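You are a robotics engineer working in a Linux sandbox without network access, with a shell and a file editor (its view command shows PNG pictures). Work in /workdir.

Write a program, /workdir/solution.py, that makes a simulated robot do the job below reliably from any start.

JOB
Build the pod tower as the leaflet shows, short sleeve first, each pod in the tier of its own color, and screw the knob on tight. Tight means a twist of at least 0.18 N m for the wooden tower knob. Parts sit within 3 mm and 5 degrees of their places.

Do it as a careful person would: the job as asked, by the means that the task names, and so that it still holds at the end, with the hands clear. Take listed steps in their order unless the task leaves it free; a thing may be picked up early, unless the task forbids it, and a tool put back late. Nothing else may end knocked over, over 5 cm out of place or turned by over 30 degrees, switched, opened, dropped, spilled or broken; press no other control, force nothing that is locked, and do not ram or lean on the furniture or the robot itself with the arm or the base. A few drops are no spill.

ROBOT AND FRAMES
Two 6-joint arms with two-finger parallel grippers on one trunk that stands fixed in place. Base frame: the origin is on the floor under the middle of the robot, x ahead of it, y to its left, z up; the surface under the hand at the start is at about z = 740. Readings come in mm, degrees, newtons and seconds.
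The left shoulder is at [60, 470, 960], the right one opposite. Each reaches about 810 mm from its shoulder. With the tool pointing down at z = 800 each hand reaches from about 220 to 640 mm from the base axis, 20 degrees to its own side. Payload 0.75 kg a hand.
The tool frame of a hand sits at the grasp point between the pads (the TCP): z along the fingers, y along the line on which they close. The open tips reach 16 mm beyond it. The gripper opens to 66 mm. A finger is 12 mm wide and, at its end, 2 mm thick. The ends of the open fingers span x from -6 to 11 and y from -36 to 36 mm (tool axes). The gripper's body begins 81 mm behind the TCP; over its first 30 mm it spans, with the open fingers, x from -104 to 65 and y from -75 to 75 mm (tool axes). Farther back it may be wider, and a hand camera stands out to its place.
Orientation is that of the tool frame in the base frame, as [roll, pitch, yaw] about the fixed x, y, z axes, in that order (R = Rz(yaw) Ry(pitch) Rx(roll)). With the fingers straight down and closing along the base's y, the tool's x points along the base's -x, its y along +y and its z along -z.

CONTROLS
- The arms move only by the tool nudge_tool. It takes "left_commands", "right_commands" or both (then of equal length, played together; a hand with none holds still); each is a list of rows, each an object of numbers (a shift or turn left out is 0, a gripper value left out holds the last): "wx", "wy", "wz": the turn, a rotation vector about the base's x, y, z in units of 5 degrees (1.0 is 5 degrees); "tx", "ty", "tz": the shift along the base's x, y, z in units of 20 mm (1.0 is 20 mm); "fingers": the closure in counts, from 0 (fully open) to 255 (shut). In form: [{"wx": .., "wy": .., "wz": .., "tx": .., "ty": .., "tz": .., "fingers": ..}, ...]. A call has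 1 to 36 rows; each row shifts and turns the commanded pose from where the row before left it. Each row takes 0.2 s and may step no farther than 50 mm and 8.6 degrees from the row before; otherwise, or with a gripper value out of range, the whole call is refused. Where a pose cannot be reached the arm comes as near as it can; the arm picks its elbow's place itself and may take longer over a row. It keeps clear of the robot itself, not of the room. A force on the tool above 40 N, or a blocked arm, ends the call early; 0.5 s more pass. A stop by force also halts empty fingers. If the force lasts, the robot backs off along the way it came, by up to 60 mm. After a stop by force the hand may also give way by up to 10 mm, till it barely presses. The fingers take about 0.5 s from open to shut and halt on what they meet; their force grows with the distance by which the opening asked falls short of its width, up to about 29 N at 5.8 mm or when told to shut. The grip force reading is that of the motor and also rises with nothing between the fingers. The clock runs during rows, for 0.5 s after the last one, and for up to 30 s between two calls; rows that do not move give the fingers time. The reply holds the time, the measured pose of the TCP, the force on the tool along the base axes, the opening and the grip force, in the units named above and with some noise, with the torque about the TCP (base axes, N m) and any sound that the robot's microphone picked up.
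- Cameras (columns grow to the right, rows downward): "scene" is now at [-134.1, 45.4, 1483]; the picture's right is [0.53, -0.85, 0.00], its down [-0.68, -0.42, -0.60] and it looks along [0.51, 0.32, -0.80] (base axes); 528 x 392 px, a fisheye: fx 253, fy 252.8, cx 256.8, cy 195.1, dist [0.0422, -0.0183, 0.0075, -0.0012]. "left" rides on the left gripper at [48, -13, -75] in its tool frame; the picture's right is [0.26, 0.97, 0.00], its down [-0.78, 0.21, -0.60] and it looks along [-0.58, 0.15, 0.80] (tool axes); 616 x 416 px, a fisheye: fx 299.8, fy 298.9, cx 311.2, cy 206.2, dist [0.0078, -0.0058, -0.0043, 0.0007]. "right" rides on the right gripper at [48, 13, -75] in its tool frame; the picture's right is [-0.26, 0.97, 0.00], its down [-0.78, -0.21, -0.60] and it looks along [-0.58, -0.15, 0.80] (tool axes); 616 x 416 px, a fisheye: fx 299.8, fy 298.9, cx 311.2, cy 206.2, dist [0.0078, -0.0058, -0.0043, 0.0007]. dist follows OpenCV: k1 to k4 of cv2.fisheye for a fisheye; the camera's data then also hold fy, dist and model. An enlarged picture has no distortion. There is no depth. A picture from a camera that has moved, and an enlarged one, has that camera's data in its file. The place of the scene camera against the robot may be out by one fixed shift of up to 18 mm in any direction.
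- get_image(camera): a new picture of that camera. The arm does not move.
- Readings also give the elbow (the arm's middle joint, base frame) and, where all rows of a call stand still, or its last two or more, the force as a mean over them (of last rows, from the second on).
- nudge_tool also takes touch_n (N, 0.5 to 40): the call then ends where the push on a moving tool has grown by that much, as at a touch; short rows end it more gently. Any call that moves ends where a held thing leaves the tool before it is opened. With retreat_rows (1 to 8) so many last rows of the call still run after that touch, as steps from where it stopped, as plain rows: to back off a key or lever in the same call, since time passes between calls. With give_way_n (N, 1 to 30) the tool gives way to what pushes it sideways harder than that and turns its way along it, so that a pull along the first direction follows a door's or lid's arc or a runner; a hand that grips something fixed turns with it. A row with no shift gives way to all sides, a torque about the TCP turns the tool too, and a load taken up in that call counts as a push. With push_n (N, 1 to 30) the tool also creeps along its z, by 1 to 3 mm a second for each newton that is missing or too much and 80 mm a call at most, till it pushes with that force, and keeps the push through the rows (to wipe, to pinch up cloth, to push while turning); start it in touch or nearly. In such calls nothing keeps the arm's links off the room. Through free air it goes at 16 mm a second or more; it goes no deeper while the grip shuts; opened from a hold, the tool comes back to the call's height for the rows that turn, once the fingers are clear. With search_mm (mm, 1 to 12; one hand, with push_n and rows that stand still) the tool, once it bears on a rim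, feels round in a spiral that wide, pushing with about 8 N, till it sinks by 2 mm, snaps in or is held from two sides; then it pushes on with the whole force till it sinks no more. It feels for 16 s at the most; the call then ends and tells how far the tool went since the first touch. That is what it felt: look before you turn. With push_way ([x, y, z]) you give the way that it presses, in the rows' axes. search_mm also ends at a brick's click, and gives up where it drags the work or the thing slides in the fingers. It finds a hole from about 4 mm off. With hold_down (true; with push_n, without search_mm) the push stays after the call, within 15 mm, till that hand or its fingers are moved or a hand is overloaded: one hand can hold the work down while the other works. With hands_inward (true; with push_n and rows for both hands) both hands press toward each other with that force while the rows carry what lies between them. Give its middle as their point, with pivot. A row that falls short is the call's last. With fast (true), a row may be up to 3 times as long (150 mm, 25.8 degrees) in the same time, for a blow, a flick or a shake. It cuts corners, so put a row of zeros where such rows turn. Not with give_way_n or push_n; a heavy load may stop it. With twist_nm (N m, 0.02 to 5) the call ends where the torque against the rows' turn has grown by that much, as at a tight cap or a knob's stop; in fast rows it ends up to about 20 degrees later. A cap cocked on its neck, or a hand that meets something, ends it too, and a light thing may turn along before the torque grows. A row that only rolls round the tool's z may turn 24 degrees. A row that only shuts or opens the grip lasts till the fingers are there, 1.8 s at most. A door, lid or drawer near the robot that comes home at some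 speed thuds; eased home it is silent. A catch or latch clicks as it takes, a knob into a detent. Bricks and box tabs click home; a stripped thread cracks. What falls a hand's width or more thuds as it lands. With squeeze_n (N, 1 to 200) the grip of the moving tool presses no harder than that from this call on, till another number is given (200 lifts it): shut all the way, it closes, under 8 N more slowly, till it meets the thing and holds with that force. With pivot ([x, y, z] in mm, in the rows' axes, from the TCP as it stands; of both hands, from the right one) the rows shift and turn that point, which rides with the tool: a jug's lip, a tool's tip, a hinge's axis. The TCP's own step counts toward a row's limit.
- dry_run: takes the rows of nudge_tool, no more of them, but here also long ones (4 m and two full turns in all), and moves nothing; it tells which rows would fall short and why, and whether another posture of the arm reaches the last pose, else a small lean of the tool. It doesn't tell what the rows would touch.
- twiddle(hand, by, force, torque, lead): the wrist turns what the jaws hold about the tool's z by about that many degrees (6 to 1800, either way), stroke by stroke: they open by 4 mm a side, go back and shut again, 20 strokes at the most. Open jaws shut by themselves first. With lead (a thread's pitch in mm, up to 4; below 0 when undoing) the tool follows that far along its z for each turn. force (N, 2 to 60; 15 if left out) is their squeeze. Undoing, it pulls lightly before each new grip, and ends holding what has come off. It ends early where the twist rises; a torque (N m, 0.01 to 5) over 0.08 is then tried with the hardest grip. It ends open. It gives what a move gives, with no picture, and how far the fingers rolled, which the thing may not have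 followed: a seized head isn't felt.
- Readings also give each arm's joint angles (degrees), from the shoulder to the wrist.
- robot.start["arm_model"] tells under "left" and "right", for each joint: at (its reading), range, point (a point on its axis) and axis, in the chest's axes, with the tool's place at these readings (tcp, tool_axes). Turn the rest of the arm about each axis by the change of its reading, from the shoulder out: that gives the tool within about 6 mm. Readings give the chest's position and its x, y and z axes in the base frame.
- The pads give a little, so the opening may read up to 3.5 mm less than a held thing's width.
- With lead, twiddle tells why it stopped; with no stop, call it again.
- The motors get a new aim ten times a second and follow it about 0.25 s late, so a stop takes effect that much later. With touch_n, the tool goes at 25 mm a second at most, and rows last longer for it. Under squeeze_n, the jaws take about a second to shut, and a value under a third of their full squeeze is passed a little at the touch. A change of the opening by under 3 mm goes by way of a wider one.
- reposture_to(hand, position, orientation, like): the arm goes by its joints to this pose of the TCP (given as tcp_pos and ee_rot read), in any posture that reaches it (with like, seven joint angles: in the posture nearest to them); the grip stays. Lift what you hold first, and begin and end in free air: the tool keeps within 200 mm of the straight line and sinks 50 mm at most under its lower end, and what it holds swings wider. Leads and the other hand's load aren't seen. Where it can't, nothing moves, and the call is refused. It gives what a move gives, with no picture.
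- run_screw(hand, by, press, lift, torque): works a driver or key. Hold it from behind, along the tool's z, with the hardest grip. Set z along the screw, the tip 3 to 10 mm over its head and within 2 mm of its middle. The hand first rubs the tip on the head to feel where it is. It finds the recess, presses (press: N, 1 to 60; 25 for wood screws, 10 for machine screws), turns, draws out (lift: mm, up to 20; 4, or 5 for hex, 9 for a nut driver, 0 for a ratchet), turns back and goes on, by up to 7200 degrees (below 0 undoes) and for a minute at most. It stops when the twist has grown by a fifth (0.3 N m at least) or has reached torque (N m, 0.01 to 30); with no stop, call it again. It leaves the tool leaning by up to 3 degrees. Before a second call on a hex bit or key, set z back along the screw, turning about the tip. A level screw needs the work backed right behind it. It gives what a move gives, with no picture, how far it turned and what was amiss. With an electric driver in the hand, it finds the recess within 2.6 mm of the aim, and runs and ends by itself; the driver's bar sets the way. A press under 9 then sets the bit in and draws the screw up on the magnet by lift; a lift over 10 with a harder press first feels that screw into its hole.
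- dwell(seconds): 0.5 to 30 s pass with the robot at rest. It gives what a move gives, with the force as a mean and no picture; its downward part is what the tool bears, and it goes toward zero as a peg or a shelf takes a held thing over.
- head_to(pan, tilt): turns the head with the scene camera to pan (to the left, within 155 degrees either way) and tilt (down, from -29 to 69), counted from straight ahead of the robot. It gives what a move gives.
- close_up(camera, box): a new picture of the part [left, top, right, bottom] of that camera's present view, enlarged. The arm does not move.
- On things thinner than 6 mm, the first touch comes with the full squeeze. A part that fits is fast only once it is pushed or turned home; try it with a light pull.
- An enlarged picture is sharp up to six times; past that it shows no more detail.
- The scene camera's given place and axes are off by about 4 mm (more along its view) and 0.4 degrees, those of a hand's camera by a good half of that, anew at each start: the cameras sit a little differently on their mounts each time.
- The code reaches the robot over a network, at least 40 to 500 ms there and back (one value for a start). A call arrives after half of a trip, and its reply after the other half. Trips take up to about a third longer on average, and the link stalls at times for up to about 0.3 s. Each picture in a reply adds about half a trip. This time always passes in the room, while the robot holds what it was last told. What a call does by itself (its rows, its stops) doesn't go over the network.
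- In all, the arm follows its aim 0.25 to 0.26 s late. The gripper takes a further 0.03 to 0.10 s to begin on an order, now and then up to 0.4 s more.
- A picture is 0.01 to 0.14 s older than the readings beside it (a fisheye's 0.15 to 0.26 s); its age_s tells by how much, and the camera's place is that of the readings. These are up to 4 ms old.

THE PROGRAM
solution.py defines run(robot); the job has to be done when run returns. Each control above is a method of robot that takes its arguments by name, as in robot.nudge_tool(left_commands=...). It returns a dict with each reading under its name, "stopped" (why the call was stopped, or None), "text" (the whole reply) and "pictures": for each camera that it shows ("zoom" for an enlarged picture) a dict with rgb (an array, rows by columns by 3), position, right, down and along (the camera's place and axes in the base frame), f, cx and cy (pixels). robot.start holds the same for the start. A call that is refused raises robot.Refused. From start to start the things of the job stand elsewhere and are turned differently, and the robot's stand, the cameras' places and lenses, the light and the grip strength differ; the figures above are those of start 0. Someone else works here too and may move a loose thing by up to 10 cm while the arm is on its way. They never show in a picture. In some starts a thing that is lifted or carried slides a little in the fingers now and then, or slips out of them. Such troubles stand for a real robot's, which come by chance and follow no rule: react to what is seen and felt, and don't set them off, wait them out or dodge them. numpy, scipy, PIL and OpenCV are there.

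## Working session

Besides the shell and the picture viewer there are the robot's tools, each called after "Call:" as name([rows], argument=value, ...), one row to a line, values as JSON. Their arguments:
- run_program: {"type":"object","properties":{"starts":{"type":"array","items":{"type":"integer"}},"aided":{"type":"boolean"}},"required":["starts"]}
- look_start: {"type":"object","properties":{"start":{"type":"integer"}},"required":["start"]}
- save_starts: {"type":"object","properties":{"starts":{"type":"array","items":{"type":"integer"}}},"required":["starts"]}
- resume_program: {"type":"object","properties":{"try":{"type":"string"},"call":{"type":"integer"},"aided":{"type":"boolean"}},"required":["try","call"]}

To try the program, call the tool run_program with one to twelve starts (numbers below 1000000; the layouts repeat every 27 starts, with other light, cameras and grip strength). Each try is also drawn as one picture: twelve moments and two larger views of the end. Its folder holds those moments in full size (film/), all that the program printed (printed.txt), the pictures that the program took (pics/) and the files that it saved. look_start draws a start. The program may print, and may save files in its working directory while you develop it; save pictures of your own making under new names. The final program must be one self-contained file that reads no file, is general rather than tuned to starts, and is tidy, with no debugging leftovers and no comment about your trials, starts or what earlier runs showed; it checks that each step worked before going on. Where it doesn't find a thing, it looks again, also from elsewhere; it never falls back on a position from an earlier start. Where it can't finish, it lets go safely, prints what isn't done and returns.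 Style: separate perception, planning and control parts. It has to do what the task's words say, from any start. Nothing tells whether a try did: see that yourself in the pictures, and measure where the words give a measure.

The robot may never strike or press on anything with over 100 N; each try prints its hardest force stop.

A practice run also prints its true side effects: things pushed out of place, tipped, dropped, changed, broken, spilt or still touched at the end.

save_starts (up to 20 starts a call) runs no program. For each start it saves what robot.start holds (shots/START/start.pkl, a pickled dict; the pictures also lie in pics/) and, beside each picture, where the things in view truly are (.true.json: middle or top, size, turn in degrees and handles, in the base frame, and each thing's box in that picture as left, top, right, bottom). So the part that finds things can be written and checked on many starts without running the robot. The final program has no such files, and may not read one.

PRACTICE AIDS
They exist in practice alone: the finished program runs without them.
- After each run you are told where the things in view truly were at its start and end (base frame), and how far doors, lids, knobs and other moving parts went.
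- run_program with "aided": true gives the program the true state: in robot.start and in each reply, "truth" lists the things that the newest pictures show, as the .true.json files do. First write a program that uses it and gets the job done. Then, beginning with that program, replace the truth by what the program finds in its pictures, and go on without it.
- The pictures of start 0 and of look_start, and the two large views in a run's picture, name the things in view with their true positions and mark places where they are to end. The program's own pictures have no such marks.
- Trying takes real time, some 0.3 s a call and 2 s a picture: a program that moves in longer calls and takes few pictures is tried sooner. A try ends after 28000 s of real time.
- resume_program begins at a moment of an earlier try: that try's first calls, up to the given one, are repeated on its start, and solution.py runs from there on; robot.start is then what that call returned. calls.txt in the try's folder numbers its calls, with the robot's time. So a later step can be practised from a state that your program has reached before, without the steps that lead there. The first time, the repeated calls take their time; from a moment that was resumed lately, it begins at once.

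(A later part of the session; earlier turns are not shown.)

```bash
cd /workdir; cat dev/src/40_calib.py dev/src/45_world.py
```

```text
# ======================================================================================
# Perception: learning the errors of the arms and cameras from the pods' lids
# ======================================================================================

POD_TOP = np.array([0, 0, SHAPES["red pod"].height])


class Calibration:
    """Adjusts both arm models, the scene camera and the pods' places until all sightings agree."""

    SCENE_SPREAD = np.array([11, 11, 11, 0.4, 0.4, 0.4])

    def __init__(self, scene, pods):
        self.scene, self.kinds = scene, [pod.kind for pod in pods]
        self.lids = np.array([pod.pose.to_world(POD_TOP) for pod in pods])
        self.sightings = []
        self.spread = np.r_[ArmModel.SPREAD, ArmModel.SPREAD, self.SCENE_SPREAD, np.full(2 * len(pods), 50.0)]
        self.values = np.zeros(len(self.spread))

    def unpack(self, values):
        """The arm models, the motion that corrects the scene camera, and the lids' places."""
        left, right, scene, lids = np.split(values, np.cumsum([len(ArmModel.SPREAD)] * 2 + [6]))
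        return ({"left": ArmModel("left", left), "right": ArmModel("right", right)},
                nudge(Pose(self.scene.pose.p), scene), self.lids + lids.reshape(-1, 2) @ np.eye(2, 3))

    def misses(self, values):
        """By how much each lid is seen away from where it should be, in units of the expected noise."""
        models, correction, lids = self.unpack(values)
        misses = [(self.scene.at(correction @ self.scene.pose).project(lids) - self.scene.project(self.lids)) / 0.4]
        for hand, q, camera, numbers, pixels in self.sightings:
            misses.append((camera.at(models[hand].tool(q) @ models[hand].mount).project(lids[numbers]) - pixels) / 0.6)
        return np.concatenate(misses)

    def add(self, hand, camera, pods):
        """Takes in the pods that a hand's camera has seen; tells whether they could be told apart."""
        models, _, lids = self.unpack(self.values)
        seen = np.array([pod.pose.to_world(POD_TOP) for pod in pods]).reshape(-1, 3)
        numbers, chosen = self._pair(seen, [pod.kind for pod in pods], lids)
        if len(numbers) < 3:
            return False
        self.sightings.append((hand, models[hand].readings(camera), camera, numbers, camera.project(seen[chosen])))
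        self.values = least_squares(self._residuals, self.values, x_scale=self.spread, max_nfev=12).x
        return True

    def _residuals(self, values):
        misses = self.misses(values)
        soft = 1 + (norm(misses)[:, None] / 3) ** 2
        return np.r_[(misses / soft ** 0.25).ravel(), values / self.spread]

    def _pair(self, seen, kinds, lids):
        """Matches the seen lids with the known ones, allowing for a common shift and turn."""
        alike = np.array([[a == b for b in kinds] for a in self.kinds]).reshape(len(lids), -1)
        best, pairs = -np.inf, ([], [])
        for (known, new), yaw in itertools.product(np.argwhere(alike), range(-9, 10, 3)):
            shift = norm(lids[known] - seen[new])
            distances = norm(lids[:, None] - ((seen - seen[new]) @ rz(yaw).T + lids[known])) + 1000 * ~alike
            rows, columns = linear_sum_assignment(np.minimum(distances, 30))
            worth = (30 - np.minimum(distances[rows, columns], 30)).sum() - 0.2 * shift
            if shift < 90 and worth > best:
                close = distances[rows, columns] < 30
                best, pairs = worth, (rows[close], columns[close])
        return pairs

# ======================================================================================
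# Perception: keeping track of what stands where
# ======================================================================================

BY_HAND = (4, 4, 2, 0.4, 0.4, 5)  # spread of a resting part's pose as a hand's camera sees it


@dataclass
class World:
    """What is known to stand on the table. The tower begins with the foot; unsure parts may be on it."""

    table: np.ndarray
    clutter: np.ndarray
    tower: list
    loose: list
    unsure: list = ()

    @property
    def foot(self):
        return self.tower[0]

    @property
    def tip(self):
        return self.foot.pose.to_world([0, 0, POST_TOP])

    @property
    def parts(self):
        return [*self.tower, *self.loose, *self.unsure]

    def without(self, part):
        return replace(self, tower=[p for p in self.tower if p is not part], loose=[p for p in self.loose if p is not part])

    def skew(self, part):
        """How far a square part is turned against the foot."""
        return wrap(part.pose.yaw - self.foot.pose.yaw, 90)

    def missing(self, held=()):
        """The kinds of the parts whose whereabouts aren't known."""
        return list((Counter(ALL_KINDS) - Counter(part.kind for part in [*self.parts, *held])).elements())

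    def open_seats(self):
        """The kind of part that comes next, and its seats that are still empty."""
        for kind, bearer, seats in STEPS:
            base = next(part.pose for part in self.tower if part.kind == bearer)
            taken = [part.pose.p for part in self.tower if part.kind == kind]
            empty = [base @ seat for seat in seats if all(norm((base @ seat).p - place) > 25 for place in taken)]
            if empty:
                return kind, empty
        return None, []

    def ahead(self, kind, foot_pose):
        """The world as it will be when that kind's turn has come, with the foot at that pose."""
        world = replace(self, tower=[self.foot.at(foot_pose)])
        while world.open_seats()[0] != kind:
            earlier, seats = world.open_seats()
            world.tower = world.tower + [Part(earlier, seat) for seat in seats]
            world.loose = [part for part in world.loose if part.kind != earlier]
        return world


def first_world(view, witnesses=()):
    """The world as a mosaic shows it before the work begins."""
    table = table_top(view)
    parts = find_parts(view, ALL_KINDS, distance_to(table) < 15, witnesses=witnesses)
    return World(table, clutter_heights(view, parts, table), *([part for part in parts if (part.kind == "foot") == is_foot]
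                                                               for is_foot in (True, False)))


def search_table(view, world, held=(), spread=ON_TABLE):
    """The world with those of its missing parts added that the view shows, upright or fallen."""
    for fallen in (False, True):
        found = find_parts(view.behind(world.parts), world.missing(held), distance_to(world.table) < 15, fallen, spread)
        found = [part for part in found if not any(overlap(part, other) for other in world.parts)]
        world = replace(world, tower=[p for p in found if p.kind == "foot"] or world.tower,
                        loose=world.loose + [p for p in found if p.kind != "foot"])
    return world


def layer_of(bearer, tower):
    """A square part of the tower with the pods that it bears."""
    return [part for part in tower if part.shape.paint == bearer.shape.paint]


def turned_layers(view, parts):
    """The tower's parts, with the foot and each tier turned about the post as the view shows them."""
    for bearer in [part for part in parts if part.shape.square]:
        layer = layer_of(bearer, parts)
        sight = view.behind(part for part in parts if part not in layer)
        motion = best_motion([sight], layer, yaws_about(bearer.pose.p, range(-8, 9)), flat_shifts(1, 1), 1.0)
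        finer = fit([sight], [part.moved(motion) for part in layer], bearer.pose, (1, 1, 0.3, 1, 1, 2), (1.5, 1.2, 0.8))[0]
        spin = nudge(Pose(bearer.pose.p), [0, 0, 0, 0, 0, (finer @ motion).yaw])
        parts = [part.moved(spin) if part in layer else part for part in parts]
    return parts


def track_tower(view, tower, unsure):
    """The tower as the view shows it, or None."""
    base = tower[0].pose
    for (reach, step, angles), extra in itertools.product(((6, 2, [0]), (130, 5, range(-45, 46, 6))),
                                                          [list(unsure)] * bool(unsure) + [[]]):
        parts = tower + extra
        motion = best_motion([view], parts, yaws_about(base.p, angles), flat_shifts(reach, step), 0.6 * step)
        finer, share = fit([view], [part.moved(motion) for part in parts], Pose(motion.to_world(base.p)), ON_TABLE)
        if share > FAIR_MATCH:
            parts = turned_layers(view, [part.moved(finer @ motion) for part in parts])
            finer, share = fit([view], parts, parts[0].pose, (2, 2, 0.01, 0.01, 0.01, 0.01), (1.2, 0.8))
            if share > GOOD_MATCH:
                return [part.moved(finer) for part in parts[:len(tower)]]
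    return None


def track_loose(view, world):
    """The loose parts that are still in their places, or may be so out of sight."""
    loose = []
    for part in world.loose:
        sight = view.behind(world.without(part).parts)
        seen, match = (part, 1.0) if sight.share_in_sight(part) < 0.4 else refit(sight, part)
        loose += [seen] * int(match > FAIR_MATCH)
    return loose


def seating(view, world, part):
    """A part where the view shows it, on its seat or higher up, and the share of its edges that show there."""
    sight = view.behind(world.parts)
    turns = yaws_about(part.pose.p, range(-8, 9, 2) if part.shape.square else [0])
    highest = POD_BODY if part.kind.endswith("pod") else world.tip[2] - part.pose.p[2]
    best = (part, 0.0)
    for rises in (np.zeros(1), np.arange(3, highest + 1)):
        seen = part.moved(best_motion([sight], [part], turns, rises[:, None] * UP, 1.0))
        motion, share = fit([sight], [seen], Pose(seen.middle), (0.7, 0.7, 1.2, 1, 1, 2), (1.5, 1.2, 0.8))
        if share > best[1] + 0.05:
            best = (seen.moved(motion), share)
    return best


def check_seats(view, world, held):
    """The world with those missing parts added that sit on the tower's next seats, or are stuck above them."""
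    kind, seats = world.open_seats()
    matches = [(seat, *seating(view, world, Part(kind, seat))) for seat in seats if kind in world.missing(held)]
    for seat, seen, match in sorted(matches, key=lambda option: -option[2]):
        if match > GOOD_MATCH and kind in world.missing(held):
            rise = seen.pose.p[2] - seat.p[2]
            if kind == "knob" or rise < 2.5:
                pose = Pose(seat.p + (kind == "knob") * rise * UP, rz(seen.pose.yaw))
                world = replace(world, tower=world.tower + [Part(kind, pose)])
            else:
                world = replace(world, loose=world.loose + [seen])
    return world


def updated_world(view, world, held):
    """The world as a new mosaic shows it, or None if the tower isn't to be seen."""
    tower = world.tower and track_tower(view.behind(world.loose), world.tower, world.unsure)
    if tower is None:
        return None
    world = replace(world, tower=tower, loose=track_loose(view, world), unsure=())
    world = search_table(view, check_seats(view, world, held) if tower else world, held)
    return replace(world, clutter=clutter_heights(view, world.parts, world.table))


def sight_part(view, part):
    """A resting part as a hand's camera sees it, and how well it matches there."""
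    part = part.moved(best_motion([view], [part], [Pose()], flat_shifts(9, 1.5), 1.5))
    motion, share = fit([view], [part], Pose(part.middle), BY_HAND)
    return part.moved(motion), share * min(1.0, 0.7 + view.painted(part.moved(motion))[0])


def sight_load(view, tool, load):
    """The held part in the tool's frame, which it may have slid or swung in, and how well it matches."""
    pads, part = tool @ Pose(PADS), load.moved(tool)
    expected, options = max(view.share_in_sight(part), 0.1), []
    for angle, reach in [(0, 0), (0, 3)] + [(angle, 12) for angle in (0, -5, 5, -10, 10, -16, 16, -23, 23, -31, 31)]:
        steps = np.arange(-reach, reach + 1.0)
        swing = nudge(pads, [0, 0, 0, 0, angle, 0])
        seen = part.moved(best_motion([view], [part], [swing], lattice(steps, [0], steps) @ tool.R.T, 1.0))
        motion, share = fit([view], [seen], pads, (2, 0.7, 2, 1, 4, 1), (2.0, 1.2, 0.8, 0.6))
        seen = seen.moved(motion)
        share *= min(1.0, 0.15 + view.share_in_sight(seen) / expected)
        change = norm(seen.middle - part.middle) + norm(turn_of(seen.pose.R @ part.pose.R.T))
        options.append((share - min(0.003 * change, 0.04), seen.moved(tool.inv()), share))
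    return max(options, key=lambda option: option[0])[1:]


def sight_tower(views, world, bearer):
    """The motion that takes the foot or a tier to where a hand's camera sees it, and how well the tower matches."""
    motion = best_motion(views, world.tower, [Pose()], flat_shifts(6, 1.5), 1.2)
    top = Pose(motion.to_world(bearer.pose.to_world([0, 0, bearer.shape.height])))
    finer, share = fit(views, [part.moved(motion) for part in world.tower], top, (3, 3, 2, 0.5, 0.5, 1.5), (2.0, 1.5, 1.0))
    motion, layer = finer @ motion, layer_of(bearer, world.tower)
    views = [view.behind(part.moved(motion) for part in world.tower if part not in layer) for view in views]
    finer, _ = fit(views, [part.moved(motion) for part in layer], top, (1, 1, 1, 0.3, 0.3, 1.5), (1.2, 0.8, 0.6))
    return finer @ motion, share


class Eyes:
    """Takes the pictures."""

    def __init__(self, robot):
        self.robot = robot
        self.lenses = {hand: Camera(robot.get_image(camera=hand)["pictures"][hand]) for hand in HANDS}
        self.correction = Pose()
        self.tiles = []

    def _enlarged(self, name, camera, middle, half):
        corner = np.clip(middle - half, 0, camera.size - 2 * half).astype(int).tolist()
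        reply = self.robot.close_up(camera=name, box=corner + [c + 2 * half for c in corner])
        return Camera(reply["pictures"]["zoom"])

    def face_table(self):
        self.robot.head_to(pan=0, tilt=48)
        self.robot.dwell(seconds=0.5)
        self.tiles = [Camera(self.robot.get_image(camera="scene")["pictures"]["scene"])]

    def scene(self, anew=True):
        """The whole table as a mosaic of the scene camera's enlarged pictures."""
        whole = self.tiles[0]
        if anew:
            self.tiles[1:] = [self._enlarged("scene", whole, whole.project([480, y, TABLE]), 72) for y in (-430, 0, 430)]
        return View(mosaic([tile.at(self.correction @ tile.told) for tile in self.tiles]))

    def hand(self, arm, focus=None):
        """What a hand's camera sees, enlarged about the points of focus if there are any."""
        if focus is None:
            camera = Camera(self.robot.get_image(camera=arm.hand)["pictures"][arm.hand])
        else:
            lens = self.lenses[arm.hand].at(arm.tool @ arm.model.mount)
            pixels = np.clip(lens.project(focus), 0, lens.size)
            half = int(np.clip(np.ptp(pixels, axis=0).max() / 2 + 30, 60, 150))
            camera = self._enlarged(arm.hand, lens, (pixels.min(0) + pixels.max(0)) / 2, half)
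        return View(arm.model.locate(camera), [fingers_at(arm.tool, arm.opening)])
```

```bash
cd /workdir; cat dev/src/50_plan.py dev/src/55_site.py
```

```text
# ======================================================================================
# Planning: room, grips, routes and places
# ======================================================================================

JOINT_LOW = np.array([-170, -100, 28, -130, 9, -170])
JOINT_HIGH = np.array([170, 69.5, 150, 130, 120, 170])
JOINT_COMFORT = np.array([20, 20, 30, 40, 28, 20])
TRUNK = 175.0  # how near the wrist may come to the robot's axis
LIFT = 45.0  # how far a part is lifted straight up
HOVER = 17.0  # how far over the post's tip a part waits
STROKE = 160.0  # the tool rolls this far to either side when it screws


class Room:
    """Tells how near the gripper comes to the things on the table."""

    def __init__(self, world):
        heights = world.clutter
        for part in world.parts:
            for solid in part.shape.solids:
                corners = part.pose.to_world(solid.corners)
                heights = np.maximum(heights, footprint(corners) * np.round(corners[:, 2].max() - TABLE))
        self.levels = np.unique(np.maximum(heights, 1))
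        self.distances = np.stack([distance_to(heights >= level) for level in self.levels], -1)

    def gap(self, points):
        above = np.maximum(points[:, 2:] - TABLE - self.levels, 0)
        return np.sqrt((look_up(self.distances, points) ** 2 + above ** 2).min())

    def gaps(self, tool, opening):
        """The room round the fingers and round the gripper's body."""
        fingers = tool.to_world(FINGER_POINTS + np.sign(FINGER_POINTS) * [0, opening / 2, 0])
        body = tool.to_world(BODY_POINTS)
        return self.gap(fingers) * (fingers[:, 2].min() > TABLE + 1.5), min(self.gap(body), body[:, 2].min() - TABLE)

    def crowding(self, tools, opening):
        """The cost of passing through these poses; infinite where one of them doesn't fit."""
        worst = 0.0
        for tool in tools:
            fingers, body = self.gaps(tool, opening)
            if fingers < 2 or body < 8:
                return np.inf
            worst = max(worst, 1.5 * max(0, 1 - fingers / 9) ** 2 + 2 * max(0, 1 - body / 30) ** 2)
        return worst

    def leeway(self, tool, opening, load=None):
        """The least room round the gripper and round a part that it holds."""
        room = min(*self.gaps(tool, opening), tool.p[2] - TABLE)
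        if load is None:
            return room
        points = load.moved(tool).pose.to_world(load.shape.cloud)
        return min(room, self.gap(points), points[:, 2].min() - TABLE)


def posture_cost(q):
    """How awkward joint angles are; infinite out of reach or beyond their limits."""
    margin = np.minimum(q - JOINT_LOW, JOINT_HIGH - q)
    cost = (np.maximum(0, 1 - margin / JOINT_COMFORT) ** 2).sum(-1) + 0.3 * (q[..., 3] / 90) ** 2
    return np.where((margin >= 0).all(-1), cost, np.inf)


def cheapest(bounds, further_cost, limit=np.inf):
    """The index with the least sum of its bound and its further cost, and that sum."""
    best = None
    for index in np.argsort(bounds):
        if bounds[index] >= limit - 0.05:
            break
        cost = bounds[index] + further_cost(index)
        if cost < limit:
            best, limit = index, cost
    return best, np.inf if best is None else limit


def grips_at(part, tilt):
    """Poses of the tool on the part, tilted so against its axis, with the jaws level and pointing down."""
    shape = part.shape
    axes = np.array([tool_axes(azimuth, tilt) for azimuth in range(0, 360, 90 if shape.square else 15)])
    tools = part.pose @ Pose([0, 0, shape.pinch] - axes @ PADS, axes)
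    tips = tools.p[:, 2] + (tools.R[:, 2] @ lattice(FINGER[0, 1:3], [0], FINGER[0, :1]).T).min(1)
    floor = part.corners[:, 2].min() + 3 + shape.square * (TIER_PLATE + 1)
    tools = tools.shifted(np.maximum(floor - tips, 0)[:, None] * UP)
    return tools[(abs(tools.R[:, 2, 1]) < 0.13) & (tools.R[:, 2, 2] < -0.45)]


def backed_off(tool):
    """The pose from which the hand looks at a part and then moves in on it."""
    back = np.maximum(45, (TABLE + 72 - tool.p[..., 2]) / -tool.R[..., 2, 2])
    return tool.shifted(-back[..., None] * tool.R[..., 2])


def wide_open(shape):
    return min(shape.width + 18, FULL_OPENING)


def just_open(shape):
    return shape.width + 10


@dataclass
class Seat:
    """A place for a part, the height over it from which it is lowered, and from how high it may slide home."""

    pose: Pose
    entry: float
    slide: float
    on: str
    bearer: Part = None


def tower_seats(world):
    """The seats of the leaflet's next step."""
    kind, poses = world.open_seats()
    if kind.endswith("pod"):
        tier = next(part for part in world.tower if part.kind == kind.replace("pod", "tier"))
        return [Seat(pose, POD_BODY + 22, 14, "tier", tier) for pose in poses]
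    to_tip = world.tip[2] - poses[0].p[2]
    if kind == "knob":
        return [Seat(poses[0], to_tip + HOVER, 0, "thread", world.foot)]
    return [Seat(poses[0], to_tip + HOVER, min(55, to_tip - 10), "post", world.foot)]


@dataclass
class Placing:
    """How a held part is seated: its pose there, and the height over that at which it is let go."""

    cost: float
    hand: str
    seat: Seat
    goal: Pose
    release: float


@dataclass
class Transfer:
    """How a part is taken to a seat; the grip is the tool's pose in the part's frame."""

    cost: float
    part: Part
    grip: Pose
    placing: Placing


class Planner:
    """Chooses hands, grips and routes in a given world. With some whim, it leaves the beaten track."""

    def __init__(self, world, models, whim=0):
        self.world, self.models, self.room = world, models, Room(world)
        self.whim, self.dice = min(0.4 * whim, 1.2), np.random.default_rng(whim)

    def given(self, world):
        return Planner(world, self.models)

    def strain(self, hand, tools):
        spare = norm((tools.p - WRIST_TO_TCP * tools.R[..., 2])[..., :2]) - TRUNK
        return posture_cost(self.models[hand].joints(tools)) + np.where(spare > 0, np.maximum(1 - spare / 60, 0) ** 2, np.inf)

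    def approach_strain(self, hand, tools):
        return (self.strain(hand, tools) + self.strain(hand, backed_off(tools))) / 2

    def approach_crowding(self, part, tool):
        return self.room.crowding([tool.toward(backed_off(tool), s) for s in (0, 0.3, 0.6, 1)], wide_open(part.shape))

    def release_height(self, shape, tool, seat):
        """The lowest height over the seat at which the fingers can let go, and the cost of getting there."""
        best = (np.inf, None)
        for height in (0, 3, 6, 10, 14, 18, 25, 32, 40, 47, 54):
            fall = 1.4 * height / max(seat.slide, 1)
            if height <= seat.slide and fall < best[0]:
                cost = self.room.crowding([tool.shifted(height * UP)], just_open(shape)) + fall
                best = min(best, (cost, height), key=lambda option: option[0])
        if best[1] is None:
            return best
        way = [tool.shifted(h * UP) for h in np.linspace(seat.entry, best[1], 4, endpoint=False)]
        return best[0] + 0.3 * self.room.crowding(way, shape.width), best[1]

    def release_for(self, hand, shape, tool, seat):
        """The height at which to let go of a part that this pose of the tool would seat; None if it can't be done."""
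        height = self.release_height(shape, tool, seat)[1]
        if height is not None and all(np.isfinite(self.strain(hand, tool.shifted(h * UP))) for h in (height, seat.entry)):
            return height
        return None

    def placing(self, hand, shape, grip, seats, limit=np.inf):
        """The best way to seat a part that is held with that grip, or None."""
        options = [(seat, seat.pose @ Pose(R=rz(spin)) @ flip) for seat in seats for flip in shape.flips()
                   for spin in range(0, 360, 90 if shape.square else 15)]
        tools = Pose.stack([goal for _, goal in options]) @ grip
        bounds = sum(self.strain(hand, tools.shifted(height * UP)) for height in (seats[0].slide / 2, seats[0].entry)) / 2
        bounds[(abs(tools.R[:, 2, 1]) > 0.3) | (tools.R[:, 2, 2] > -0.4)] = np.inf
        if seats[0].on == "thread":
            bounds += np.nan_to_num(abs(self.models[hand].joints(tools)[:, 5] - STROKE * SIDE[hand])) / 60
        releases = {}

        def further_cost(index):
            cost, releases[index] = self.release_height(shape, tools[index], options[index][0])
            return cost

        index, cost = cheapest(bounds + self.whim * self.dice.random(len(bounds)), further_cost, limit)
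        return None if index is None else Placing(cost, hand, *options[index], releases[index])

    def grips(self, parts, tilts):
        """For each part, hand and tilt: the least costs of its grips, the hand, the part and the tool's poses."""
        for part, hand, tilt in itertools.product(parts, HANDS, tilts):
            for flip in part.shape.flips() if abs(tilt) <= 90 or not part.shape.two_way else []:
                tools = grips_at(part.at(part.pose @ flip), tilt)
                if len(tools.p):
                    bounds = self.approach_strain(hand, tools) + 0.3 * self.strain(hand, tools.shifted(LIFT * UP))
                    bounds += 1.5 * (tools.R[:, 2, 2] + 1) + 0.5 * (tilt < 0) + self.whim * self.dice.random(len(bounds))
                    yield bounds, hand, part, tools

    def transfer(self, parts, seats, enough=0.0):
        """The best way to take one of the parts to one of the seats, or the first good enough; else None."""
        best, limit = None, np.inf
        for tilts in [[0]] if seats[0].on == "thread" else (range(-170, 181, 10), range(-175, 180, 10)):
            for bounds, hand, part, tools in sorted(self.grips(parts, tilts), key=lambda option: option[0].min()):
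                index, cost = cheapest(bounds, lambda i: self.approach_crowding(part, tools[i]), limit)
                if index is not None:
                    grip = part.pose.inv() @ tools[index]
                    placing = self.placing(hand, part.shape, grip, seats, limit - cost)
                    if placing:
                        limit = cost + placing.cost
                        best = Transfer(limit, part, grip, placing)
                if limit < enough:
                    return best
            if limit < 2.5:
                break
        return best

    def peeks(self, hand, hover, load, lens):
        """Two poses near the hover from which the hand's camera sees the stud past its load, from different sides."""
        tip, mount, width = self.world.tip, self.models[hand].mount, load.shape.width
        stud = np.concatenate([ring(5, z, 6) for z in (0, -6, -12)]) + tip
        tools = Pose.stack([hover.shifted(shift) for rise in (12, -28) for out in (35, 60, 90, 120) for shift in ring(out, rise, 12)])
        sight = Sight(lens.at(mount), [fingers_at(Pose(), width), load])
        costs = self.strain(hand, tools) / 4 + norm(tools.p - hover.p) / 100
        for index in range(len(costs)):
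            points, foot = tools[index].to_local(stud), self.world.foot.moved(tools[index].inv())
            costs[index] += 4 * np.mean(~sight.unhidden(points, foot) | ~lens.shows(sight.camera.project(points), 30))
        ways, poses = unit((tools @ mount).p - tip), []
        for _ in range(2):
            index, _ = cheapest(costs, lambda i: 0 if self.room.leeway(tools[i], width, load) > 15 else np.inf, 3.5)
            if index is not None:
                poses.append(tools[index])
                costs += 3.5 * np.maximum(0, 1 - norm(ways - ways[index]) / 0.55)
        return poses

    def route(self, hand, start, end, opening, load=None, margin=25):
        """Joint angles to pass through, no higher up than it takes to keep clear of everything."""
        model = self.models[hand]
        ends = [model.tool(q) for q in (start, end)]
        at_ends = [self.room.leeway(tool, opening, load) for tool in ends]

        def shortfall(corners):
            worst = 0.0
            for a, b in zip(corners, corners[1:]):
                for share in np.linspace(0, 1, int(abs(b - a)[:5].max() / 2.5 + abs(b - a)[5] / 12) + 2)[1:]:
                    tool = model.tool(a + share * (b - a))
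                    need = min(margin, *(room - 3 + 0.3 * norm(tool.p - e.p) for room, e in zip(at_ends, ends)))
                    worst = max(worst, need - self.room.leeway(tool, opening, load))
            return worst

        routes = []
        for level in TABLE + np.array([0, 110, 150, 190, 230, 270, 320]):
            corners = [start, raised(hand, start, level), raised(hand, end, level), end]
            routes.append((shortfall(corners), corners[1:]))
            if routes[-1][0] <= 0:
                break
        return min(routes, key=lambda option: option[0])[1]


def raised(hand, q, level):
    """The joint angles that lift the tool to a level, drawing it in as far as its reach demands."""
    _, wrist, tool = arm_points(hand, q)
    rise, out = level - tool.p[2], (wrist - SHOULDER[hand]) * [1, 1, 0]
    if rise <= 0:
        return q
    reach = np.sqrt(max(585 ** 2 - (wrist[2] + rise - SHOULDER[hand][2]) ** 2, 0))
    higher = inverse(hand, tool.shifted(rise * UP - unit(out) * max(0, norm(out) - reach)))
    return higher if abs(higher - q)[3:].max() < 60 and higher[4] < JOINT_HIGH[4] else np.r_[higher[:3], q[3:]]


def lookouts(planner, hand, lens, points, bearings):
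    """Easy postures with the arm at those bearings, the camera's places, and which of the points it shows from each."""
    model, options = planner.models[hand], []
    for bearing, out, height, tilt, twist, roll in lattice(bearings, (340, 450, 560), (120, 200, 290), (0, 20, 40),
                                                           (-35, 0, 35), (-130, -60, 0, 60, 130)):
        place = SHOULDER[hand] * [1, 1, 0] + out * rz(bearing)[:, 0] + (TABLE + height) * UP
        tool = Pose(place, tool_axes(bearing + twist, tilt, roll))
        if place[0] > 250 and planner.strain(hand, tool) < 0.6:
            camera = lens.at(tool @ model.mount)
            pixels = camera.project(points)
            plain = (pixels[:, 1] < 0.55 * camera.size[1]) | (abs(pixels[:, 0] - camera.centre[0]) < 0.13 * camera.size[0])
            seen = camera.shows(pixels, 45) & plain & (norm(points - camera.pose.p) < 480)
            options.append((model.joints(tool), camera.pose.p, seen))
    return (np.array(column) for column in zip(*options))


def varied_lookouts(planner, hand, lens, lids):
    """Postures, each unlike those before it, from which the hand's camera sees many of the lids."""
    postures, _, seen = lookouts(planner, hand, lens, lids, heading(lids.mean(0) - SHOULDER[hand]) + np.array([-25, 0, 25]))
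    scaled, counts = postures / [15, 12, 18, 22, 18, 70], seen.sum(1)
    novelty = np.where(counts >= 3, 3.0, 0.0)
    while novelty.max() > 0:
        index = (novelty * np.sqrt(counts)).argmax()
        novelty[index] = 0
        if planner.room.leeway(planner.models[hand].tool(postures[index]), FULL_OPENING) > 50:
            novelty = np.minimum(np.where(novelty == 3.0, 9.0, novelty), norm(scaled - scaled[index]))
            yield postures[index]


def searching_lookouts(planner, lenses, points, odds):
    """Hands and postures, each showing most of the points, weighted by their odds, that those before it left out."""
    options = [(hand, *option) for hand in HANDS
               for option in zip(*lookouts(planner, hand, lenses[hand], points, -SIDE[hand] * np.arange(-10, 80, 20)))]
    worth = np.array([seen / np.maximum(norm(points - eye), 260) ** 2 for _, _, eye, seen in options])
    if planner.world.tower:
        tower = Solid(np.concatenate([part.corners for part in planner.world.tower]))
        for row, (_, _, eye, seen) in zip(worth, options):
            row[seen] *= ~tower.hides(points[seen], eye, -3)
    while (worth @ odds).max() > 0:
        index = (worth @ odds).argmax()
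        hand, q, _, _ = options[index]
        if planner.room.leeway(planner.models[hand].tool(q), FULL_OPENING) > 35:
            odds = np.where(worth[index] > 0, 0.15 * odds, odds)
            yield hand, q
        worth[index] = 0

# ======================================================================================
# Planning: where the tower is built, and where parts are put aside
# ======================================================================================

UPRIGHT_REACH = 550.0  # how far from its shoulder a hand can screw the knob on
DRAG_LAG = 12.0  # how far the foot stays behind the hand's aim


@dataclass
class Site:
    """Where the foot is to stand, the parts in its way, and the hand and tool pose that drag it there."""

    pose: Pose
    swept: np.ndarray
    blockers: list
    hand: str = None
    tool: Pose = None


def present_site(world):
    return Site(world.foot.pose, footprint(world.foot.corners), [])


def spans(points):
    """The level distances from the left and the right shoulder."""
    return np.stack([norm((points - SHOULDER[hand])[..., :2]) for hand in HANDS], -1)


def drag_grip(planner, shift):
    """The cost, hand and tool pose of the best grip on the post for dragging the foot by the shift."""
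    foot = planner.world.foot
    options = [(hand, tool) for tilt in (34, 42, 50, 58) for tool in grips_at(foot, tilt) for hand in HANDS]
    bounds = np.array([sum(planner.approach_strain(hand, tool.shifted(share * shift)) for share in (0, 0.5, 1.1)) / 3
                       for hand, tool in options])
    index, cost = cheapest(bounds, lambda i: planner.approach_crowding(foot, options[i][1]))
    return (cost, None, None) if index is None else (cost, *options[index])


def choose_site(planner):
    """A site where one hand can screw the knob on and both can serve the tower, with the least to clear away."""
    world = planner.world
    foot, plate = world.foot, world.foot.pose.to_world(rounded_square(62.5, 4, 0, 16))
    places = np.r_[[foot.pose.p], lattice(range(280, 620, 15), range(-240, 241, 15), [TABLE])]
    shifts, near, far = places - foot.pose.p, spans(places).min(1), spans(places).max(1)
    moving = norm(shifts) > 0
    bounds = norm(shifts) / 250 + 1.2 * moving + (np.maximum(near - 500, 0) / 55) ** 2 + (np.maximum(far - 625, 0) / 45) ** 2
    bounds[near > UPRIGHT_REACH - 20 * moving] = np.inf
    for knob in (part for part in world.loose if part.kind == "knob"):
        bounds += 0.8 * (spans(knob.middle)[spans(places).argmin(1)] > 570)
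    inland, sites = distance_to(~world.table | (world.clutter > 0)), {}

    def further_cost(index):
        swept = np.r_[plate, plate + shifts[index]]
        sides = ConvexHull(swept[:, :2]).equations
        blockers = [part for part in world.loose
                    if moving[index] and (part.corners[:, :2] @ sides[:, :2].T + sides[:, 2]).max(1).min() < 22]
        sites[index] = Site(foot.pose.shifted(shifts[index]), footprint(swept), blockers)
        if not moving[index]:
            return 0.0
        if look_up(inland, plate + shifts[index]).min() < 30:
            return np.inf
        cost = sum(1 + 0.5 * part.shape.square for part in blockers)
        if bounds[index] + cost < best[0]:
            strain, sites[index].hand, sites[index].tool = drag_grip(planner, shifts[index])
            cost += strain / 2
            best[0] = min(best[0], bounds[index] + cost)
        return cost

    best = [np.inf]
    return sites.get(cheapest(bounds, further_cost)[0])


def free_spots(world, part, site):
    """Seats on the open table for a part, the handiest first."""
    others = world.without(part)
    taken = np.any([~world.table, world.clutter > 0, site.swept, *(footprint(p.corners) for p in others.parts)], axis=0)
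    spots = lattice(range(260, 700, 20), range(-600, 601, 20), [TABLE])
    elbow_room = np.minimum(look_up(distance_to(taken), spots), look_up(distance_to(site.swept), spots) - 20) - part.shape.radius
    near, main = spans(spots).min(1), spans(spots)[:, spans(site.pose.p).argmin()]
    behind = (spots[:, 0] > site.pose.p[0]) & (abs(spots[:, 1] - 1.3 * site.pose.p[1]) < 120)
    cost = (np.maximum(45 - elbow_room, 0) / 25) ** 2 + norm(spots - part.middle) / 700 + 1.5 * behind
    cost += (np.maximum(abs(near - 420) - 80, 0) / 70) ** 2 + np.maximum(main - 530, 0) / (20 if part.kind == "knob" else 500)
    cost[elbow_room < 14] = np.inf
    while np.isfinite(cost).any():
        spot = spots[cost.argmin()]
        cost[norm(spots - spot) < 50] = np.inf
        yield spot


def table_seats(spot, rest):
    turns = range(0, 90, 15) if rest.lean < 5 else range(0, 360, 30)
    return [Seat(Pose(spot, rz(angle)) @ rest, LIFT, 6, "table") for angle in turns]


def ready(planner, part, site):
    """Whether the part can go straight from its place to the tower when its turn has come."""
    world = planner.world.ahead(part.kind, site.pose)
    return planner.given(world).transfer([part], tower_seats(world), enough=4) is not None


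def plan_laying(planner, part, spots):
    """A transfer that lays a fallen part on its side in such a way that it can be stood up from there."""
    cleared = planner.given(planner.world.without(part))
    for spot, rest in itertools.product(spots, [rest for rest in part.shape.rests() if 5 < rest.lean < 175]):
        shoulder = SHOULDER[HANDS[spans(spot).argmin()]]
        for seat in sorted(table_seats(spot, rest), key=lambda s: s.pose.R[:, 2] @ (spot - shoulder))[:5]:
            plan = planner.transfer([part], [seat], 1.0)
            if plan and cleared.transfer([part.at(seat.pose)], table_seats(spot, Pose()), 4):
                return plan
    return None


def plan_relay(planner, part, site, anywhere=False):
    """A transfer that stands the part on a free spot from which it can go to the tower, or brings it nearer to that."""
    cleared = planner.given(planner.world.without(part))
    spots, stopgap = list(itertools.islice(free_spots(planner.world, part, site), 40)), None
    for spot in spots if part.pose.lean < 150 else []:
        plan = planner.transfer([part], table_seats(spot, Pose()), 1.0)
        if plan and ready(cleared, part.at(plan.placing.goal), site):
            return plan
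        stopgap = stopgap or plan
    if part.pose.lean > 5:
        return stopgap or plan_laying(planner, part, spots[:12])
    return stopgap if anywhere else None


def plan_setting_down(planner, hand, load, site):
    """A placing that puts a held part on a free spot: upright, or else as it hangs in the fingers."""
    hanging = Pose(R=TOOL_DOWN @ load.pose.R)
    hanging = hanging.shifted(-load.at(hanging).middle * [1, 1, 0] - load.at(hanging).corners[:, 2].min() * UP)
    for rest in (Pose(), hanging):
        for spot in free_spots(planner.world, load.at(Pose(site.pose.p)), site):
            seats = [replace(seat, slide=6 if rest is not hanging else 25) for seat in table_seats(spot, rest)]
            placing = planner.placing(hand, load.shape, load.pose.inv(), seats)
            if placing:
                return placing
    return None
```

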